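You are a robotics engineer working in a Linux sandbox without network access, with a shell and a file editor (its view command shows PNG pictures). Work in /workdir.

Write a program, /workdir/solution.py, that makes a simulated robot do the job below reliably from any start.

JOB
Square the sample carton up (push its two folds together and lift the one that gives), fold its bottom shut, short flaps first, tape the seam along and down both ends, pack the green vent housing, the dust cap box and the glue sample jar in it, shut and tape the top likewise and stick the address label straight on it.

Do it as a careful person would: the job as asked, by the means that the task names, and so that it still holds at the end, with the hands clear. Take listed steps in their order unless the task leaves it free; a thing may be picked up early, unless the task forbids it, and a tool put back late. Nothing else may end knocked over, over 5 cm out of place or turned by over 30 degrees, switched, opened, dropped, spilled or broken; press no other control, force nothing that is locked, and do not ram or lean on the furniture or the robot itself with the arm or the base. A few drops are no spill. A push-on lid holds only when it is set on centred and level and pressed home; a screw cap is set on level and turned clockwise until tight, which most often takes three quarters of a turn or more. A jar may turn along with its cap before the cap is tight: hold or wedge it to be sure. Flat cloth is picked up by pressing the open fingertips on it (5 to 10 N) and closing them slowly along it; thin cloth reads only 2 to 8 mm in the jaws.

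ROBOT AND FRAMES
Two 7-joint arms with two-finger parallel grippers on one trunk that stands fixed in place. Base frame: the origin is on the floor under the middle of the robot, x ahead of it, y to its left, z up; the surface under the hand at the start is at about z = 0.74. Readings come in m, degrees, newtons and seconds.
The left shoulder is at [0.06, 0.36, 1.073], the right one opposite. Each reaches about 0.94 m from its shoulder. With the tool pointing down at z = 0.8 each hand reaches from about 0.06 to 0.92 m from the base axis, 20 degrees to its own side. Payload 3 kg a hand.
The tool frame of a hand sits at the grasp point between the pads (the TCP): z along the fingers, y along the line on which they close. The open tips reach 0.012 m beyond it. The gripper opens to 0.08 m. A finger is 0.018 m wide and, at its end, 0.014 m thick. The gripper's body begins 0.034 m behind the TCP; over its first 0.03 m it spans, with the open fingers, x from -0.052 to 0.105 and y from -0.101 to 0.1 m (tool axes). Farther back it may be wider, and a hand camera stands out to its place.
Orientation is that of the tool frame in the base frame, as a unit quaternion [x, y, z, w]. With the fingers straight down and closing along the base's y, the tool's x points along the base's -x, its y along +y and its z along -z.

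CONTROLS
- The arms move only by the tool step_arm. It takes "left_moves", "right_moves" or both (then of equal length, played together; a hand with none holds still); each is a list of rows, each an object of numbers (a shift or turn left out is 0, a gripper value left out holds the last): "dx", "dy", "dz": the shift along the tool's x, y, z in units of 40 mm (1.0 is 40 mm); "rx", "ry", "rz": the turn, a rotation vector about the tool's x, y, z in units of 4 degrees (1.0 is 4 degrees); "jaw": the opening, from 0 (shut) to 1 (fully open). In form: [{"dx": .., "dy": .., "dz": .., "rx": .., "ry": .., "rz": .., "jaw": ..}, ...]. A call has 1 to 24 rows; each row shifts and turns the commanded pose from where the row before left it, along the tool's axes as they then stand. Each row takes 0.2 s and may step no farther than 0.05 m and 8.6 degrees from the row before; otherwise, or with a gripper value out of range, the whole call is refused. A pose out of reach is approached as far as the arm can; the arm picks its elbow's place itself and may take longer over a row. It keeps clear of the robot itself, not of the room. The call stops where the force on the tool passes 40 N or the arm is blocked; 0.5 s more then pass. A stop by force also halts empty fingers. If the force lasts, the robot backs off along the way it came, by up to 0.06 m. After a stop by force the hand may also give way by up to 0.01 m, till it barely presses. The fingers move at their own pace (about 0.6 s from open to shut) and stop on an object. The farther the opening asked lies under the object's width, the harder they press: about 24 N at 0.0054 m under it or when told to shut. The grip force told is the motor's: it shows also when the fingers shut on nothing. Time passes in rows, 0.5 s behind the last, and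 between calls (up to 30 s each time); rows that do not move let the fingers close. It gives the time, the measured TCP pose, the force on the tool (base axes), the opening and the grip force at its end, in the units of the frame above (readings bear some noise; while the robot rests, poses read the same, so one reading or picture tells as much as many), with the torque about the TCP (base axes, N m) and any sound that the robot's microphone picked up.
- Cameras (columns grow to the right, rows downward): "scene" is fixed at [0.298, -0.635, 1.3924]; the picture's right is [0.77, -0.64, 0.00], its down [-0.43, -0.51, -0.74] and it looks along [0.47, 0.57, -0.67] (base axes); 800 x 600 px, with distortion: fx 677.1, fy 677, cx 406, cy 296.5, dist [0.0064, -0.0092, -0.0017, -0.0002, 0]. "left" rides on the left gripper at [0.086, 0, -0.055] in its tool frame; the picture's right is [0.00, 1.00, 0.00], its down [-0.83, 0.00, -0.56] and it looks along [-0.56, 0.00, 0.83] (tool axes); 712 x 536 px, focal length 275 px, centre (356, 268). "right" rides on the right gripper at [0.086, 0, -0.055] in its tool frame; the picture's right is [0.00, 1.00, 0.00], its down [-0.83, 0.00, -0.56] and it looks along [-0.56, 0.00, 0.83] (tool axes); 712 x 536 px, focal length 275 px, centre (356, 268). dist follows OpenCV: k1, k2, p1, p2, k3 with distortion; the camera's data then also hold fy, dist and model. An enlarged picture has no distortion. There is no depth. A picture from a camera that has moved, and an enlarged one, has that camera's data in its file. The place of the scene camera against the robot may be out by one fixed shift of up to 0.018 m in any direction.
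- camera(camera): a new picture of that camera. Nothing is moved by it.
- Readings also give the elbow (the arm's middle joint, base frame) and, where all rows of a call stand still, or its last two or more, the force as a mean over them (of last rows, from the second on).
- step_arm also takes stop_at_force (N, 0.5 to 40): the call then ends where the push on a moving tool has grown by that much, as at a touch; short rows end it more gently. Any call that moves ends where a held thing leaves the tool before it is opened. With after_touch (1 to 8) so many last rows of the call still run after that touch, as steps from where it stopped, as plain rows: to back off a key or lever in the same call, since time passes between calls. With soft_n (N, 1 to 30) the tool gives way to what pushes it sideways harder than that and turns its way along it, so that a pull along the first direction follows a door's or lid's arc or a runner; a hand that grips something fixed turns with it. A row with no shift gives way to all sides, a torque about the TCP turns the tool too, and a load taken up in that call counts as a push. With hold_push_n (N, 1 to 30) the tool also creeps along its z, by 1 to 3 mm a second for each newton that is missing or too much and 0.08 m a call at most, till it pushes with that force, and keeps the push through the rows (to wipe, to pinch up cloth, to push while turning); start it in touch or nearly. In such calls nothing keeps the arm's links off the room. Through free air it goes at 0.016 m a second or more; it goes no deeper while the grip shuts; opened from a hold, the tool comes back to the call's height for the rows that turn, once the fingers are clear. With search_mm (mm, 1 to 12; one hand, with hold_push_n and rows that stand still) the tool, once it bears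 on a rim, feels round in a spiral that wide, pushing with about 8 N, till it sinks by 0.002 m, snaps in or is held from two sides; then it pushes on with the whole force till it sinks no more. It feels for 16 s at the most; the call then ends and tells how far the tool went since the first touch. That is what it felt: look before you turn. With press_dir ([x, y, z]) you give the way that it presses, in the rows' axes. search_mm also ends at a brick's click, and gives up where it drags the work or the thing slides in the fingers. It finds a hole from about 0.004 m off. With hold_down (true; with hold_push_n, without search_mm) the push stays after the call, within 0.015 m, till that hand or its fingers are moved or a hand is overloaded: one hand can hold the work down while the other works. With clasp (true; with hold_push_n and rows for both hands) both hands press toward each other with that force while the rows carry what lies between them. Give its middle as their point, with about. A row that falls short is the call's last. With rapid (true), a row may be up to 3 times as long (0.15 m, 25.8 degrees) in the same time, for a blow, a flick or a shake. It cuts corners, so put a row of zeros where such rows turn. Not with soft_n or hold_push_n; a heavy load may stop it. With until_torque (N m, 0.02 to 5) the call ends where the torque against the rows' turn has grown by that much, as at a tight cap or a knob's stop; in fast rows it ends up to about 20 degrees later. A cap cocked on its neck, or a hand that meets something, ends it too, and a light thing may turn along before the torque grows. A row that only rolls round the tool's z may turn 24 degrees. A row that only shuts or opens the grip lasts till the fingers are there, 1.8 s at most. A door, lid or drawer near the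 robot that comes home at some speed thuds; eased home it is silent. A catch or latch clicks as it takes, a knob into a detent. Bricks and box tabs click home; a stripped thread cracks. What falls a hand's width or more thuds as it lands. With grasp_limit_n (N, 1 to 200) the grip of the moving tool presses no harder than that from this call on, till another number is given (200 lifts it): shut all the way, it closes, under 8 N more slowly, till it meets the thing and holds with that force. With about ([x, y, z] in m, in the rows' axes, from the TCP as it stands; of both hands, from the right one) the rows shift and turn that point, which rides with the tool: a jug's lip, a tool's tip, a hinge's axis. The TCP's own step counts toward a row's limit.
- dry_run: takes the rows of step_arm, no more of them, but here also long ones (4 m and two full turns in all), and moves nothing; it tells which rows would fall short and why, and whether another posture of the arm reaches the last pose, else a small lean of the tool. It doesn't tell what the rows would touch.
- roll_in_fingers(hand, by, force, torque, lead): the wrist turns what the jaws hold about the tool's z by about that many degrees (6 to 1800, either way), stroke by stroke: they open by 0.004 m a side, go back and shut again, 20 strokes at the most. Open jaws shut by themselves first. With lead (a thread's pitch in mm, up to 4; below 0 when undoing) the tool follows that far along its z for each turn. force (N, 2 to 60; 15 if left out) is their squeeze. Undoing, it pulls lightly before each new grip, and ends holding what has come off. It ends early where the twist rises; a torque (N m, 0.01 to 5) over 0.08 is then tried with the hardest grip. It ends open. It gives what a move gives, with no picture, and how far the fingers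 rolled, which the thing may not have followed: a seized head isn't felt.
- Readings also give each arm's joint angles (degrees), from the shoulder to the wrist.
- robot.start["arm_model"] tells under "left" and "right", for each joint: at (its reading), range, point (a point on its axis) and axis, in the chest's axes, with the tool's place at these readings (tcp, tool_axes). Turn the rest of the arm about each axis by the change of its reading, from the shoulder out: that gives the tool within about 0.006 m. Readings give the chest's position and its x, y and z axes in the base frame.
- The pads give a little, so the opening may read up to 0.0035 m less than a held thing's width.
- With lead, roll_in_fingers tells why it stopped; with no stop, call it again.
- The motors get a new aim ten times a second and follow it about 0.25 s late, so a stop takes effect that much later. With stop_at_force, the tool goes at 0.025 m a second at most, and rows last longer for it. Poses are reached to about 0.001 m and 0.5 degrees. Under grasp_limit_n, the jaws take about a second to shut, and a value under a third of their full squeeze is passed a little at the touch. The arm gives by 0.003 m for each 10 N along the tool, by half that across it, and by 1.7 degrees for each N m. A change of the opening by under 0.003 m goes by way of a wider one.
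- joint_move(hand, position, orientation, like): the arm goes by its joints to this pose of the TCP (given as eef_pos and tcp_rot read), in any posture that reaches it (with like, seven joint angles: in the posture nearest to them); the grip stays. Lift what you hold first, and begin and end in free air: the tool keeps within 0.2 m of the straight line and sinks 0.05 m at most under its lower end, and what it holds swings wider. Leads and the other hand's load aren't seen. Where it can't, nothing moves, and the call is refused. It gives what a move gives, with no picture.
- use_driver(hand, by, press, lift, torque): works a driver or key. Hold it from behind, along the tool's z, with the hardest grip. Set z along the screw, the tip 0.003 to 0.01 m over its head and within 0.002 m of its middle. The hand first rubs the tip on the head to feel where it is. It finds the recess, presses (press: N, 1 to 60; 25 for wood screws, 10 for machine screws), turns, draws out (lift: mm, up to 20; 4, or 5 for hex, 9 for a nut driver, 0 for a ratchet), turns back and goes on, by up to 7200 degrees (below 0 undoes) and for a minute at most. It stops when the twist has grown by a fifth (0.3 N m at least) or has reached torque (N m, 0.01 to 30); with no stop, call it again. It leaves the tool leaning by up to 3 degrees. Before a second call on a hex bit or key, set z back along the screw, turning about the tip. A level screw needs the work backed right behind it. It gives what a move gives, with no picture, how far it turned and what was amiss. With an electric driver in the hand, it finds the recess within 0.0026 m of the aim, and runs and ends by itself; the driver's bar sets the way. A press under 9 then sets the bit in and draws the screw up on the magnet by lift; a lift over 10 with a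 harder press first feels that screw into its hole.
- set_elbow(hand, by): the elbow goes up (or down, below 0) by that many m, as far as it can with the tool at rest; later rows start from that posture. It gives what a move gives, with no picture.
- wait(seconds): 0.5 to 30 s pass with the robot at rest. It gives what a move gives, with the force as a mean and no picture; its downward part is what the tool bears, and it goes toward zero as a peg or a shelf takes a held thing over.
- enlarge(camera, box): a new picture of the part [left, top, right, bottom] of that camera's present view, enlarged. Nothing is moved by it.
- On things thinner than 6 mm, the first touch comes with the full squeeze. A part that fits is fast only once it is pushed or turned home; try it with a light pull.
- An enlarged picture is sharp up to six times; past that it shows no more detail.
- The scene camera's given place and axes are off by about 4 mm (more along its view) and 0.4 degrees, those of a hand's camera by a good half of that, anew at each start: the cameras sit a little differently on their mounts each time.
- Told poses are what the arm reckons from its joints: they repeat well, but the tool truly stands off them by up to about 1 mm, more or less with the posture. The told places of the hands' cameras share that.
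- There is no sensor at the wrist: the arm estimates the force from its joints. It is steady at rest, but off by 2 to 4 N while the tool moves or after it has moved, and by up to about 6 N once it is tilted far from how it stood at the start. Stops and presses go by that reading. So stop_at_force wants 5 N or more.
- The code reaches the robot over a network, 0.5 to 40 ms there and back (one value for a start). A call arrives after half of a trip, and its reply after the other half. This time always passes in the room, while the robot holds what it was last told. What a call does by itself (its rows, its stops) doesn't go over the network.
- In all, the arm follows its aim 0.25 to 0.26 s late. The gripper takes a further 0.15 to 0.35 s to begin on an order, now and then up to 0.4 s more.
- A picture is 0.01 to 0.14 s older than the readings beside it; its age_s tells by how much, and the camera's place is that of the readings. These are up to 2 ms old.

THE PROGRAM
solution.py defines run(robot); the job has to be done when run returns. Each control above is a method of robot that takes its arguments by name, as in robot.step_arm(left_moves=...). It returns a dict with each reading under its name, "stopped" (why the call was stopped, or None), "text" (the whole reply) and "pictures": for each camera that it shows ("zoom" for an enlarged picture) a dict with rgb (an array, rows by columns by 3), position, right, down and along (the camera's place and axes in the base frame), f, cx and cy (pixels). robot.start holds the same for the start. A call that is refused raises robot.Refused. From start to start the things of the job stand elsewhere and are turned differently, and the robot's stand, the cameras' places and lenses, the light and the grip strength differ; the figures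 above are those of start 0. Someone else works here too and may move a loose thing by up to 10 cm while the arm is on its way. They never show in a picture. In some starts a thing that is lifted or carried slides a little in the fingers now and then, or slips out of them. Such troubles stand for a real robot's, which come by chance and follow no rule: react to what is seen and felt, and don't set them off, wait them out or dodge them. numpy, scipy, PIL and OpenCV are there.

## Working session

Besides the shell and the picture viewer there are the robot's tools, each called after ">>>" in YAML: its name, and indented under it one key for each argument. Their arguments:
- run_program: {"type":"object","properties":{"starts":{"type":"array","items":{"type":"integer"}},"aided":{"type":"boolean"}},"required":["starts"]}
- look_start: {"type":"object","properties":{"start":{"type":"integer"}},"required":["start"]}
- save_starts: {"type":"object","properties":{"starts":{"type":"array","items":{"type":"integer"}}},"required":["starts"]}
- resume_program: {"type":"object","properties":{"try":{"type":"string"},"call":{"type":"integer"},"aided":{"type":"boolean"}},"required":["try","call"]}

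Start 0 reads:
clock: 0.0
left_eef_pos: [0.6001, 0.2856, 1.0197]
left_tcp_rot: [0.001, 1.0, 0.0, 0.0]
left_force: [0.0, 0.0, 0.0]
left_moment: [0.0, 0.0, 0.0]
left_opening: 0.0801
left_gripper_force: 0.0
left_joint angles: [5.3, 2.7, 2.6, 123.1, -0.2, 54.1, 7.9]
left_elbow: [0.1571, 0.3469, 1.3847]
right_eef_pos: [0.6591, -0.2173, 1.0652]
right_tcp_rot: [0.0, 1.0, 0.0, 0.0]
right_force: [0.0, 0.0, 0.0]
right_moment: [0.0, 0.0, 0.0]
right_opening: 0.0801
right_gripper_force: 0.0
right_joint angles: [9.1, 12.0, 4.7, 103.8, -1.0, 64.2, 14.1]
right_elbow: [0.203, -0.3299, 1.3651]
chest position: [-0.0001, 0.0, 1.0729]
chest axes: [[1.0, -0.0004, 0.0], [0.0004, 1.0, 0.0], [0.0, 0.0, 1.0]]
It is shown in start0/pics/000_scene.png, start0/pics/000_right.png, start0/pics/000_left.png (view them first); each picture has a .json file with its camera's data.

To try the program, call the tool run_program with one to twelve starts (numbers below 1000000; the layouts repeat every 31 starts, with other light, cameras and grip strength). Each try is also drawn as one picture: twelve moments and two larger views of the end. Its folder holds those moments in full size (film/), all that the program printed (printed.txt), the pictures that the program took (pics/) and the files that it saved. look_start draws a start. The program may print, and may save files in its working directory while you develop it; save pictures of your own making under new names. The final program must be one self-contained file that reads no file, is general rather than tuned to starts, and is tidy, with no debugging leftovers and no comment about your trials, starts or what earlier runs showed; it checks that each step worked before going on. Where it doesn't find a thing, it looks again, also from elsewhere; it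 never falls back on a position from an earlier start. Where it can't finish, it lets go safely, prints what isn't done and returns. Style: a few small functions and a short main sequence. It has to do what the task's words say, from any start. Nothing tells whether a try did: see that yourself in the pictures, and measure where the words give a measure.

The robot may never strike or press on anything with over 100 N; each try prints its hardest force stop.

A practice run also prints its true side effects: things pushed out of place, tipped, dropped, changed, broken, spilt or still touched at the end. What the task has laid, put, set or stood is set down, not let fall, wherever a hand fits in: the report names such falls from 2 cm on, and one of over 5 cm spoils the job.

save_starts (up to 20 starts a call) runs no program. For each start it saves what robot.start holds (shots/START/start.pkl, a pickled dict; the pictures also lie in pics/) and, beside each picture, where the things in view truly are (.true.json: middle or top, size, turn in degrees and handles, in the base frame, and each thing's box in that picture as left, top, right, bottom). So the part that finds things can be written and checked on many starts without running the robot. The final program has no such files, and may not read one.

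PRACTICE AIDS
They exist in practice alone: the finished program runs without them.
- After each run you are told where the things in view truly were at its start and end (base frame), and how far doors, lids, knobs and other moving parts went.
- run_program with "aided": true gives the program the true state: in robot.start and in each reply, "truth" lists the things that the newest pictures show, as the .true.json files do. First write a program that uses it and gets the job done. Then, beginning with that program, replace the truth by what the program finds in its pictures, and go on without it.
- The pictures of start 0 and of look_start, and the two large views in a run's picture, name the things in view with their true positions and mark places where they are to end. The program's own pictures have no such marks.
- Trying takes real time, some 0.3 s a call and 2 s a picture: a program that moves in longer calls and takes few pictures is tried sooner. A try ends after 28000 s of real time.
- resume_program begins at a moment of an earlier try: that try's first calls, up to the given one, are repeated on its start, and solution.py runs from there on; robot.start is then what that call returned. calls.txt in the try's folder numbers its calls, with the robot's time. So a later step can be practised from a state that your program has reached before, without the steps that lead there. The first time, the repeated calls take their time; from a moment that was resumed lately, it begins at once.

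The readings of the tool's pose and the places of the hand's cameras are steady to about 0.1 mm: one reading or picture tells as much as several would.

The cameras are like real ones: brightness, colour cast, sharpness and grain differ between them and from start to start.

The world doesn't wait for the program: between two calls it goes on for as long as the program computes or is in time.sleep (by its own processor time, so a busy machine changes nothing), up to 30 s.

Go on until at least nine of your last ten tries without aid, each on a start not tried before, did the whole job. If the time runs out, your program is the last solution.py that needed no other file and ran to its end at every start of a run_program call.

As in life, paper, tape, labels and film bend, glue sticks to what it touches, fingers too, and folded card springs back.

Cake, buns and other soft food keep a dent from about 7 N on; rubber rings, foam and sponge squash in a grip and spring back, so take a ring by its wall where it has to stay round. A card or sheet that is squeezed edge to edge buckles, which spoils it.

```bash
cd /workdir; ls -laR . | head -50; cat start0/pics/*.json; nproc; free -g; python3 -V
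```

```text
.:
total 16
drwxr-xr-x  4 agent agent 4096 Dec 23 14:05 .
drwxr-xr-x 22 root  root  4096 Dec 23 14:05 ..
drwxr-xr-x  2 agent agent 4096 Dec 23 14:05 pics
drwxr-xr-x  3 agent agent 4096 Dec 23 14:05 start0

./pics:
total 8
drwxr-xr-x 2 agent agent 4096 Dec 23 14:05 .
drwxr-xr-x 4 agent agent 4096 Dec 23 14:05 ..

./start0:
total 12
drwxr-xr-x 3 agent agent 4096 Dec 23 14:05 .
drwxr-xr-x 4 agent agent 4096 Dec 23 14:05 ..
drwxr-xr-x 2 agent agent 4096 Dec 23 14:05 pics

./start0/pics:
total 1760
drwxr-xr-x 2 agent agent   4096 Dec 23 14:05 .
drwxr-xr-x 3 agent agent   4096 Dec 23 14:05 ..
-rw-r--r-- 1 agent agent    196 Jan  1  1970 000_left.json
-rw-r--r-- 1 agent agent 579351 Jan  1  1970 000_left.png
-rw-r--r-- 1 agent agent    193 Jan  1  1970 000_right.json
-rw-r--r-- 1 agent agent 484395 Jan  1  1970 000_right.png
-rw-r--r-- 1 agent agent    275 Jan  1  1970 000_scene.json
-rw-r--r-- 1 agent agent 711197 Jan  1  1970 000_scene.png
{"position": [0.5154, 0.2855, 1.0742], "right": [-0.0001, 1.0, -0.0002], "down": [0.8269, 0.0003, 0.5624], "along": [0.5624, -0.0002, -0.8269], "f": 274.7, "cx": 356.0, "cy": 268.0, "age_s": 0.04}{"position": [0.574, -0.2177, 1.12], "right": [-0.0007, 1.0, 0.0003], "down": [0.8269, 0.0005, 0.5623], "along": [0.5623, 0.0007, -0.8269], "f": 274.7, "cx": 356.0, "cy": 268.0, "age_s": 0.033}{"position": [0.298, -0.635, 1.3924], "right": [0.7686, -0.6398, 0.0], "down": [-0.4287, -0.5149, -0.7423], "along": [0.4749, 0.5705, -0.67], "f": 677.1, "cx": 406.0, "cy": 296.5, "fy": 677.0, "dist": [0.0064, -0.0092, -0.0017, -0.0002, 0], "model": "radial", "age_s": 0.016}2
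               total        used        free      shared  buff/cache   available
Mem:               3           0           3           0           0           3
Swap:              0           0           0
Python 3.13.15
```

View /workdir/start0/pics/000_scene.png

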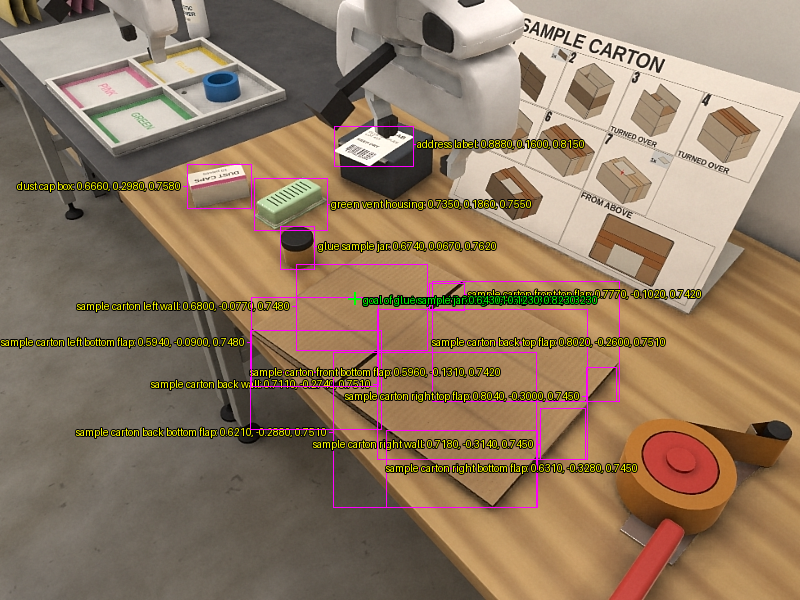

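View /workdir/start0/pics/000_right.png

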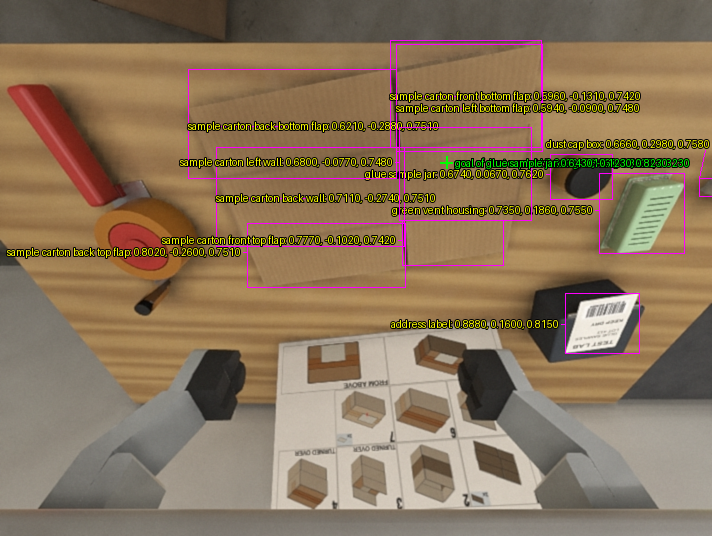

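View /workdir/start0/pics/000_left.png

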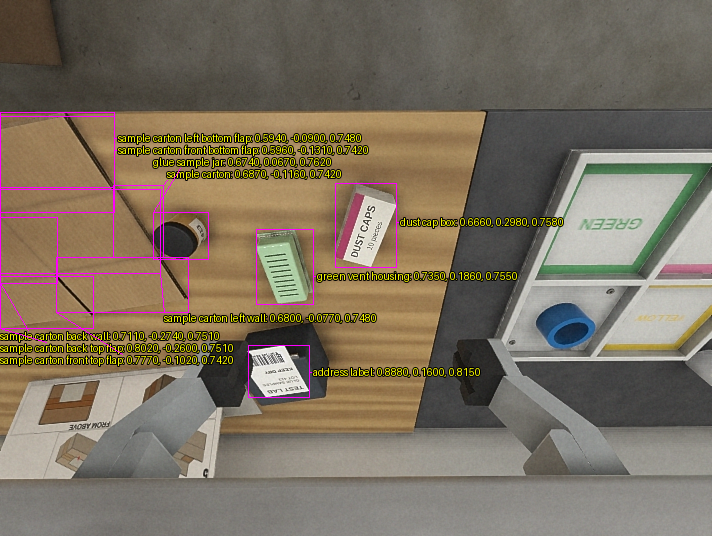

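>>> save_starts:
  starts: [0,1,2,3,4,5,6,7,8,9,10,11,12,13,14,15]

```text
shots/0: start.pkl, pics/000_scene.true.json, pics/000_right.true.json, pics/000_left.true.json
shots/1: start.pkl, pics/000_scene.true.json, pics/000_right.true.json, pics/000_left.true.json
shots/2: start.pkl, pics/000_scene.true.json, pics/000_right.true.json, pics/000_left.true.json
shots/3: start.pkl, pics/000_scene.true.json, pics/000_right.true.json, pics/000_left.true.json
shots/4: start.pkl, pics/000_scene.true.json, pics/000_right.true.json, pics/000_left.true.json
shots/5: start.pkl, pics/000_scene.true.json, pics/000_right.true.json, pics/000_left.true.json
shots/6: start.pkl, pics/000_scene.true.json, pics/000_right.true.json, pics/000_left.true.json
shots/7: start.pkl, pics/000_scene.true.json, pics/000_right.true.json, pics/000_left.true.json
shots/8: start.pkl, pics/000_scene.true.json, pics/000_right.true.json, pics/000_left.true.json
shots/9: start.pkl, pics/000_scene.true.json, pics/000_right.true.json, pics/000_left.true.json
shots/10: start.pkl, pics/000_scene.true.json, pics/000_right.true.json, pics/000_left.true.json
shots/11: start.pkl, pics/000_scene.true.json, pics/000_right.true.json, pics/000_left.true.json
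shots/12: start.pkl, pics/000_scene.true.json, pics/000_right.true.json, pics/000_left.true.json
shots/13: start.pkl, pics/000_scene.true.json, pics/000_right.true.json, pics/000_left.true.json
shots/14: start.pkl, pics/000_scene.true.json, pics/000_right.true.json, pics/000_left.true.json
shots/15: start.pkl, pics/000_scene.true.json, pics/000_right.true.json, pics/000_left.true.json
```

>>> save_starts:
  starts: [16,17,18,19,20,21,22,23,24,25,26,27,28,29,30]

```text
shots/16: start.pkl, pics/000_scene.true.json, pics/000_right.true.json, pics/000_left.true.json
shots/17: start.pkl, pics/000_scene.true.json, pics/000_right.true.json, pics/000_left.true.json
shots/18: start.pkl, pics/000_scene.true.json, pics/000_right.true.json, pics/000_left.true.json
shots/19: start.pkl, pics/000_scene.true.json, pics/000_right.true.json, pics/000_left.true.json
shots/20: start.pkl, pics/000_scene.true.json, pics/000_right.true.json, pics/000_left.true.json
shots/21: start.pkl, pics/000_scene.true.json, pics/000_right.true.json, pics/000_left.true.json
shots/22: start.pkl, pics/000_scene.true.json, pics/000_right.true.json, pics/000_left.true.json
shots/23: start.pkl, pics/000_scene.true.json, pics/000_right.true.json, pics/000_left.true.json
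shots/24: start.pkl, pics/000_scene.true.json, pics/000_right.true.json, pics/000_left.true.json
shots/25: start.pkl, pics/000_scene.true.json, pics/000_right.true.json, pics/000_left.true.json
shots/26: start.pkl, pics/000_scene.true.json, pics/000_right.true.json, pics/000_left.true.json
shots/27: start.pkl, pics/000_scene.true.json, pics/000_right.true.json, pics/000_left.true.json
shots/28: start.pkl, pics/000_scene.true.json, pics/000_right.true.json, pics/000_left.true.json
shots/29: start.pkl, pics/000_scene.true.json, pics/000_right.true.json, pics/000_left.true.json
shots/30: start.pkl, pics/000_scene.true.json, pics/000_right.true.json, pics/000_left.true.json
```

```bash
cd /workdir; ls shots/0 shots/0/pics; cat shots/0/pics/000_scene.true.json; echo; cat shots/0/pics/000_right.true.json; python3 -c "
import pickle
d=pickle.load(open('shots/0/start.pkl','rb'))
for k,v in d.items():
    if k!='pictures': print(k, ':', v)
for k,v in d['pictures'].items(): print(k,{a:(b if a!='rgb' else b.shape) for a,b in v.items()})
"; pip list 2>/dev/null
```

```text
shots/0:
pics
start.pkl

shots/0/pics:
000_left.json
000_left.png
000_left.true.json
000_right.json
000_right.png
000_right.true.json
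000_scene.json
000_scene.png
000_scene.true.json
{"time_s": 0.0, "things": [{"name": "sample carton", "centre": [0.687, -0.116, 0.742], "size": [0.24, 0.101, 0.004], "yaw": -81.0, "tilt": 0, "foot_top_z": [0.74, 0.743]}, {"name": "green vent housing", "centre": [0.735, 0.186, 0.755], "size": [0.11, 0.054, 0.03], "yaw": 8.0, "tilt": 0, "foot_top_z": [0.74, 0.77], "box": [254, 178, 327, 230]}, {"name": "sample carton inside", "top": [0.643, -0.123, 0.823], "size": [0.228, 0.148], "yaw": -81.0}, {"name": "dust cap box", "centre": [0.666, 0.298, 0.758], "size": [0.09, 0.05, 0.036], "yaw": 162.0, "tilt": 0, "foot_top_z": [0.74, 0.776], "box": [187, 164, 251, 208]}, {"name": "glue sample jar", "centre": [0.674, 0.067, 0.762], "size": [0.047, 0.047, 0.045], "yaw": 147.0, "tilt": 0, "foot_top_z": [0.74, 0.785], "box": [280, 226, 314, 269]}, {"name": "address label", "centre": [0.888, 0.16, 0.815], "size": [0.076, 0.114, 0.0], "yaw": -78.0, "tilt": 0, "foot_top_z": [0.814, 0.816], "box": [334, 126, 413, 166]}, {"name": "sample carton back wall", "centre": [0.711, -0.274, 0.751], "moves": "turns", "axis": [-0.99, -0.16, 0.0], "pivot": [0.73, -0.393, 0.749], "now": 178.0, "shut_open": [90.0, 0.0], "box": [377, 309, 587, 459]}, {"name": "sample carton back bottom flap", "centre": [0.621, -0.288, 0.751], "handles": [[0.595, -0.332, 0.751]], "moves": "turns", "axis": [0.16, -0.99, 0.0], "pivot": [0.661, -0.282, 0.751], "now": 0.0, "shut_open": [90.0, 0.0], "box": [333, 352, 536, 507]}, {"name": "sample carton right wall", "centre": [0.718, -0.314, 0.745], "moves": "turns", "axis": [-0.99, -0.16, 0.0], "pivot": [0.705, -0.235, 0.743], "now": 2.0, "shut_open": [90.0, 0.0], "box": [540, 408, 585, 459]}, {"name": "sample carton right bottom flap", "centre": [0.631, -0.328, 0.745], "handles":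 [[0.595, -0.307, 0.744]], "moves": "turns", "axis": [-0.16, 0.99, -0.03], "pivot": [0.672, -0.321, 0.745], "now": -0.0, "shut_open": [90.0, 0.0], "box": [386, 430, 537, 507]}, {"name": "sample carton front bottom flap", "centre": [0.596, -0.131, 0.742], "handles": [[0.559, -0.097, 0.742]], "moves": "turns", "axis": [-0.16, 0.99, 0.0], "pivot": [0.637, -0.124, 0.742], "now": 0.0, "shut_open": [90.0, 0.0], "box": [250, 330, 381, 429]}, {"name": "sample carton left wall", "centre": [0.68, -0.077, 0.748], "moves": "turns", "axis": [-0.99, -0.16, 0.0], "pivot": [0.693, -0.156, 0.749], "now": 2.0, "shut_open": [90.0, 0.0], "box": [296, 264, 427, 350]}, {"name": "sample carton back top flap", "centre": [0.802, -0.26, 0.751], "handles": [[0.834, -0.255, 0.751]], "moves": "turns", "axis": [-0.16, 0.99, 0.0], "pivot": [0.762, -0.266, 0.751], "now": 0.0, "shut_open": [90.0, 0.0], "box": [432, 281, 619, 401]}, {"name": "sample carton left bottom flap", "centre": [0.594, -0.09, 0.748], "handles": [[0.566, -0.121, 0.749]], "moves": "turns", "axis": [0.16, -0.99, 0.03], "pivot": [0.634, -0.084, 0.748], "now": 0.0, "shut_open": [90.0, 0.0], "box": [251, 297, 378, 386]}, {"name": "sample carton right top flap", "centre": [0.804, -0.3, 0.745], "handles": [[0.836, -0.295, 0.745]], "moves": "turns", "axis": [0.16, -0.99, 0.03], "pivot": [0.764, -0.307, 0.745], "now": -0.0, "shut_open": [90.0, 0.0], "box": [586, 367, 616, 401]}, {"name": "sample carton front top flap", "centre": [0.777, -0.102, 0.742], "handles": [[0.809, -0.097, 0.742]], "moves": "turns", "axis": [0.16, -0.99, 0.0], "pivot": [0.737, -0.108, 0.742], "now": 0.0, "shut_open": [90.0, 0.0], "box": [429, 283, 464, 310]}]}
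{"time_s": 0.0, "things": [{"name": "sample carton", "centre": [0.687, -0.116, 0.742], "size": [0.24, 0.101, 0.004], "yaw": -81.0, "tilt": 0, "foot_top_z": [0.74, 0.743]}, {"name": "green vent housing", "centre": [0.735, 0.186, 0.755], "size": [0.11, 0.054, 0.03], "yaw": 8.0, "tilt": 0, "foot_top_z": [0.74, 0.77], "box": [599, 173, 684, 253]}, {"name": "sample carton inside", "top": [0.643, -0.123, 0.823], "size": [0.228, 0.148], "yaw": -81.0}, {"name": "dust cap box", "centre": [0.666, 0.298, 0.758], "size": [0.09, 0.05, 0.036], "yaw": 162.0, "tilt": 0, "foot_top_z": [0.74, 0.776], "box": [699, 178, 712, 196]}, {"name": "glue sample jar", "centre": [0.674, 0.067, 0.762], "size": [0.047, 0.047, 0.045], "yaw": 147.0, "tilt": 0, "foot_top_z": [0.74, 0.785], "box": [550, 154, 612, 199]}, {"name": "address label", "centre": [0.888, 0.16, 0.815], "size": [0.076, 0.114, 0.0], "yaw": -78.0, "tilt": 0, "foot_top_z": [0.814, 0.816], "box": [565, 293, 639, 353]}, {"name": "sample carton back wall", "centre": [0.711, -0.274, 0.751], "moves": "turns", "axis": [-0.99, -0.16, 0.0], "pivot": [0.73, -0.393, 0.749], "now": 178.0, "shut_open": [90.0, 0.0], "box": [216, 147, 404, 246]}, {"name": "sample carton back bottom flap", "centre": [0.621, -0.288, 0.751], "handles": [[0.595, -0.332, 0.751]], "moves": "turns", "axis": [0.16, -0.99, 0.0], "pivot": [0.661, -0.282, 0.751], "now": 0.0, "shut_open": [90.0, 0.0], "box": [188, 69, 396, 178]}, {"name": "sample carton right wall", "centre": [0.718, -0.314, 0.745], "moves": "turns", "axis": [-0.99, -0.16, 0.0], "pivot": [0.705, -0.235, 0.743], "now": 2.0, "shut_open": [90.0, 0.0]}, {"name": "sample carton right bottom flap", "centre": [0.631, -0.328, 0.745], "handles": [[0.595, -0.307, 0.744]], "moves": "turns", "axis": [-0.16, 0.99, -0.03], "pivot":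 [0.672, -0.321, 0.745], "now": -0.0, "shut_open": [90.0, 0.0]}, {"name": "sample carton front bottom flap", "centre": [0.596, -0.131, 0.742], "handles": [[0.559, -0.097, 0.742]], "moves": "turns", "axis": [-0.16, 0.99, 0.0], "pivot": [0.637, -0.124, 0.742], "now": 0.0, "shut_open": [90.0, 0.0], "box": [390, 40, 541, 147]}, {"name": "sample carton left wall", "centre": [0.68, -0.077, 0.748], "moves": "turns", "axis": [-0.99, -0.16, 0.0], "pivot": [0.693, -0.156, 0.749], "now": 2.0, "shut_open": [90.0, 0.0], "box": [399, 127, 531, 220]}, {"name": "sample carton back top flap", "centre": [0.802, -0.26, 0.751], "handles": [[0.834, -0.255, 0.751]], "moves": "turns", "axis": [-0.16, 0.99, 0.0], "pivot": [0.762, -0.266, 0.751], "now": 0.0, "shut_open": [90.0, 0.0], "box": [247, 223, 405, 287]}, {"name": "sample carton left bottom flap", "centre": [0.594, -0.09, 0.748], "handles": [[0.566, -0.121, 0.749]], "moves": "turns", "axis": [0.16, -0.99, 0.03], "pivot": [0.634, -0.084, 0.748], "now": 0.0, "shut_open": [90.0, 0.0], "box": [396, 44, 542, 151]}, {"name": "sample carton right top flap", "centre": [0.804, -0.3, 0.745], "handles": [[0.836, -0.295, 0.745]], "moves": "turns", "axis": [0.16, -0.99, 0.03], "pivot": [0.764, -0.307, 0.745], "now": -0.0, "shut_open": [90.0, 0.0]}, {"name": "sample carton front top flap", "centre": [0.777, -0.102, 0.742], "handles": [[0.809, -0.097, 0.742]], "moves": "turns", "axis": [0.16, -0.99, 0.0], "pivot": [0.737, -0.108, 0.742], "now": 0.0, "shut_open": [90.0, 0.0], "box": [402, 220, 503, 265]}]}stopped : None
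text : clock: 0.0
left_eef_pos: [0.6001, 0.2856, 1.0197]
left_tcp_rot: [0.001, 1.0, 0.0, 0.0]
left_force: [0.0, 0.0, 0.0]
left_moment: [0.0, 0.0, 0.0]
left_opening: 0.0801
left_gripper_force: 0.0
left_joint angles: [5.3, 2.7, 2.6, 123.1, -0.2, 54.1, 7.9]
left_elbow: [0.1571, 0.3469, 1.3847]
right_eef_pos: [0.6591, -0.2173, 1.0652]
right_tcp_rot: [0.0, 1.0, 0.0, 0.0]
right_force: [0.0, 0.0, 0.0]
right_moment: [0.0, 0.0, 0.0]
right_opening: 0.0801
right_gripper_force: 0.0
right_joint angles: [9.1, 12.0, 4.7, 103.8, -1.0, 64.2, 14.1]
right_elbow: [0.203, -0.3299, 1.3651]
chest position: [-0.0001, 0.0, 1.0729]
chest axes: [[1.0, -0.0004, 0.0], [0.0004, 1.0, 0.0], [0.0, 0.0, 1.0]]
clock : 0.0
left_eef_pos : [0.6001, 0.2856, 1.0197]
left_tcp_rot : [0.001, 1.0, 0.0, 0.0]
left_force : [0.0, 0.0, 0.0]
left_moment : [0.0, 0.0, 0.0]
left_opening : 0.0801
left_gripper_force : 0.0
left_joint angles : [5.3, 2.7, 2.6, 123.1, -0.2, 54.1, 7.9]
left_elbow : [0.1571, 0.3469, 1.3847]
right_eef_pos : [0.6591, -0.2173, 1.0652]
right_tcp_rot : [0.0, 1.0, 0.0, 0.0]
right_force : [0.0, 0.0, 0.0]
right_moment : [0.0, 0.0, 0.0]
right_opening : 0.0801
right_gripper_force : 0.0
right_joint angles : [9.1, 12.0, 4.7, 103.8, -1.0, 64.2, 14.1]
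right_elbow : [0.203, -0.3299, 1.3651]
chest position : [-0.0001, 0.0, 1.0729]
chest axes : [[1.0, -0.0004, 0.0], [0.0004, 1.0, 0.0], [0.0, 0.0, 1.0]]
arm_model : {'left': {'at': [5.28, 2.73, 2.56, 123.13, -0.17, 54.14, 7.89], 'range': [[-164.0, 164.0], [-99.0, 99.0], [-164.0, 164.0], [6.0, 174.0], [-164.0, 164.0], [-33.0, 179.0], [-209.0, 119.0]], 'point': [[0.06, 0.36, 0.0], [0.06, 0.36, 0.0], [0.075, 0.3586, 0.3156], [0.1566, 0.3474, 0.3117], [0.5128, 0.298, 0.1536], [0.5128, 0.298, 0.1536], [0.5999, 0.2859, 0.0466]], 'axis': [[0.0, 0.0, -1.0], [0.0921, 0.9958, 0.0], [-0.0475, 0.0044, -0.9989], [0.1364, 0.9907, -0.0021], [-0.8027, 0.1118, 0.5858], [0.1381, 0.9904, 0.0002], [-0.0001, -0.0002, 1.0]], 'slides': [False, False, False, False, False, False, False], 'tcp': [0.6, 0.2859, -0.0534], 'tool_axes': [[-1.0, 0.0007, -0.0001], [0.0007, 1.0, 0.0002], [0.0001, 0.0002, -1.0]]}, 'right': {'at': [9.07, 12.0, 4.68, 103.81, -1.03, 64.22, 14.09], 'range': [[-164.0, 164.0], [-99.0, 99.0], [-164.0, 164.0], [6.0, 174.0], [-164.0, 164.0], [-33.0, 179.0], [-209.0, 119.0]], 'point': [[0.06, -0.36, 0.0], [0.06, -0.36, 0.0], [0.1249, -0.3496, 0.3091], [0.2033, -0.3303, 0.292], [0.5738, -0.2387, 0.1993], [0.5738, -0.2387, 0.1993], [0.6591, -0.2172, 0.0923]], 'axis': [[0.0, 0.0, 1.0], [-0.1577, 0.9875, 0.0], [0.2054, 0.0328, 0.9781], [-0.2359, 0.9716, 0.017], [0.8734, 0.2196, -0.4348], [-0.2435, 0.9699, 0.0007], [0.0, 0.0007, -1.0]], 'slides': [False, False, False, False, False, False, False], 'tcp': [0.6591, -0.2172, -0.0077], 'tool_axes': [[-1.0, 0.0, 0.0], [0.0, 1.0, 0.0007], [0.0, 0.0007, -1.0]]}}
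scene {'position': array([ 0.298 , -0.635 ,  1.3924]), 'right': array([ 0.7686, -0.6398,  0.    ]), 'down': array([-0.4287, -0.5149, -0.7423]), 'along': array([ 0.4749,  0.5705, -0.67  ]), 'f': 677.1, 'cx': 406.0, 'cy': 296.5, 'fy': 677.0, 'dist': array([ 0.0064, -0.0092, -0.0017, -0.0002,  0.    ]), 'model': 'radial', 'age_s': 0.016, 'rgb': (600, 800, 3)}
right {'position': array([ 0.574 , -0.2177,  1.12  ]), 'right': array([-7.e-04,  1.e+00,  3.e-04]), 'down': array([8.269e-01, 5.000e-04, 5.623e-01]), 'along': array([ 5.623e-01,  7.000e-04, -8.269e-01]), 'f': 274.7, 'cx': 356.0, 'cy': 268.0, 'age_s': 0.033, 'rgb': (536, 712, 3)}
left {'position': array([0.5154, 0.2855, 1.0742]), 'right': array([-1.e-04,  1.e+00, -2.e-04]), 'down': array([8.269e-01, 3.000e-04, 5.624e-01]), 'along': array([ 5.624e-01, -2.000e-04, -8.269e-01]), 'f': 274.7, 'cx': 356.0, 'cy': 268.0, 'age_s': 0.04, 'rgb': (536, 712, 3)}
```

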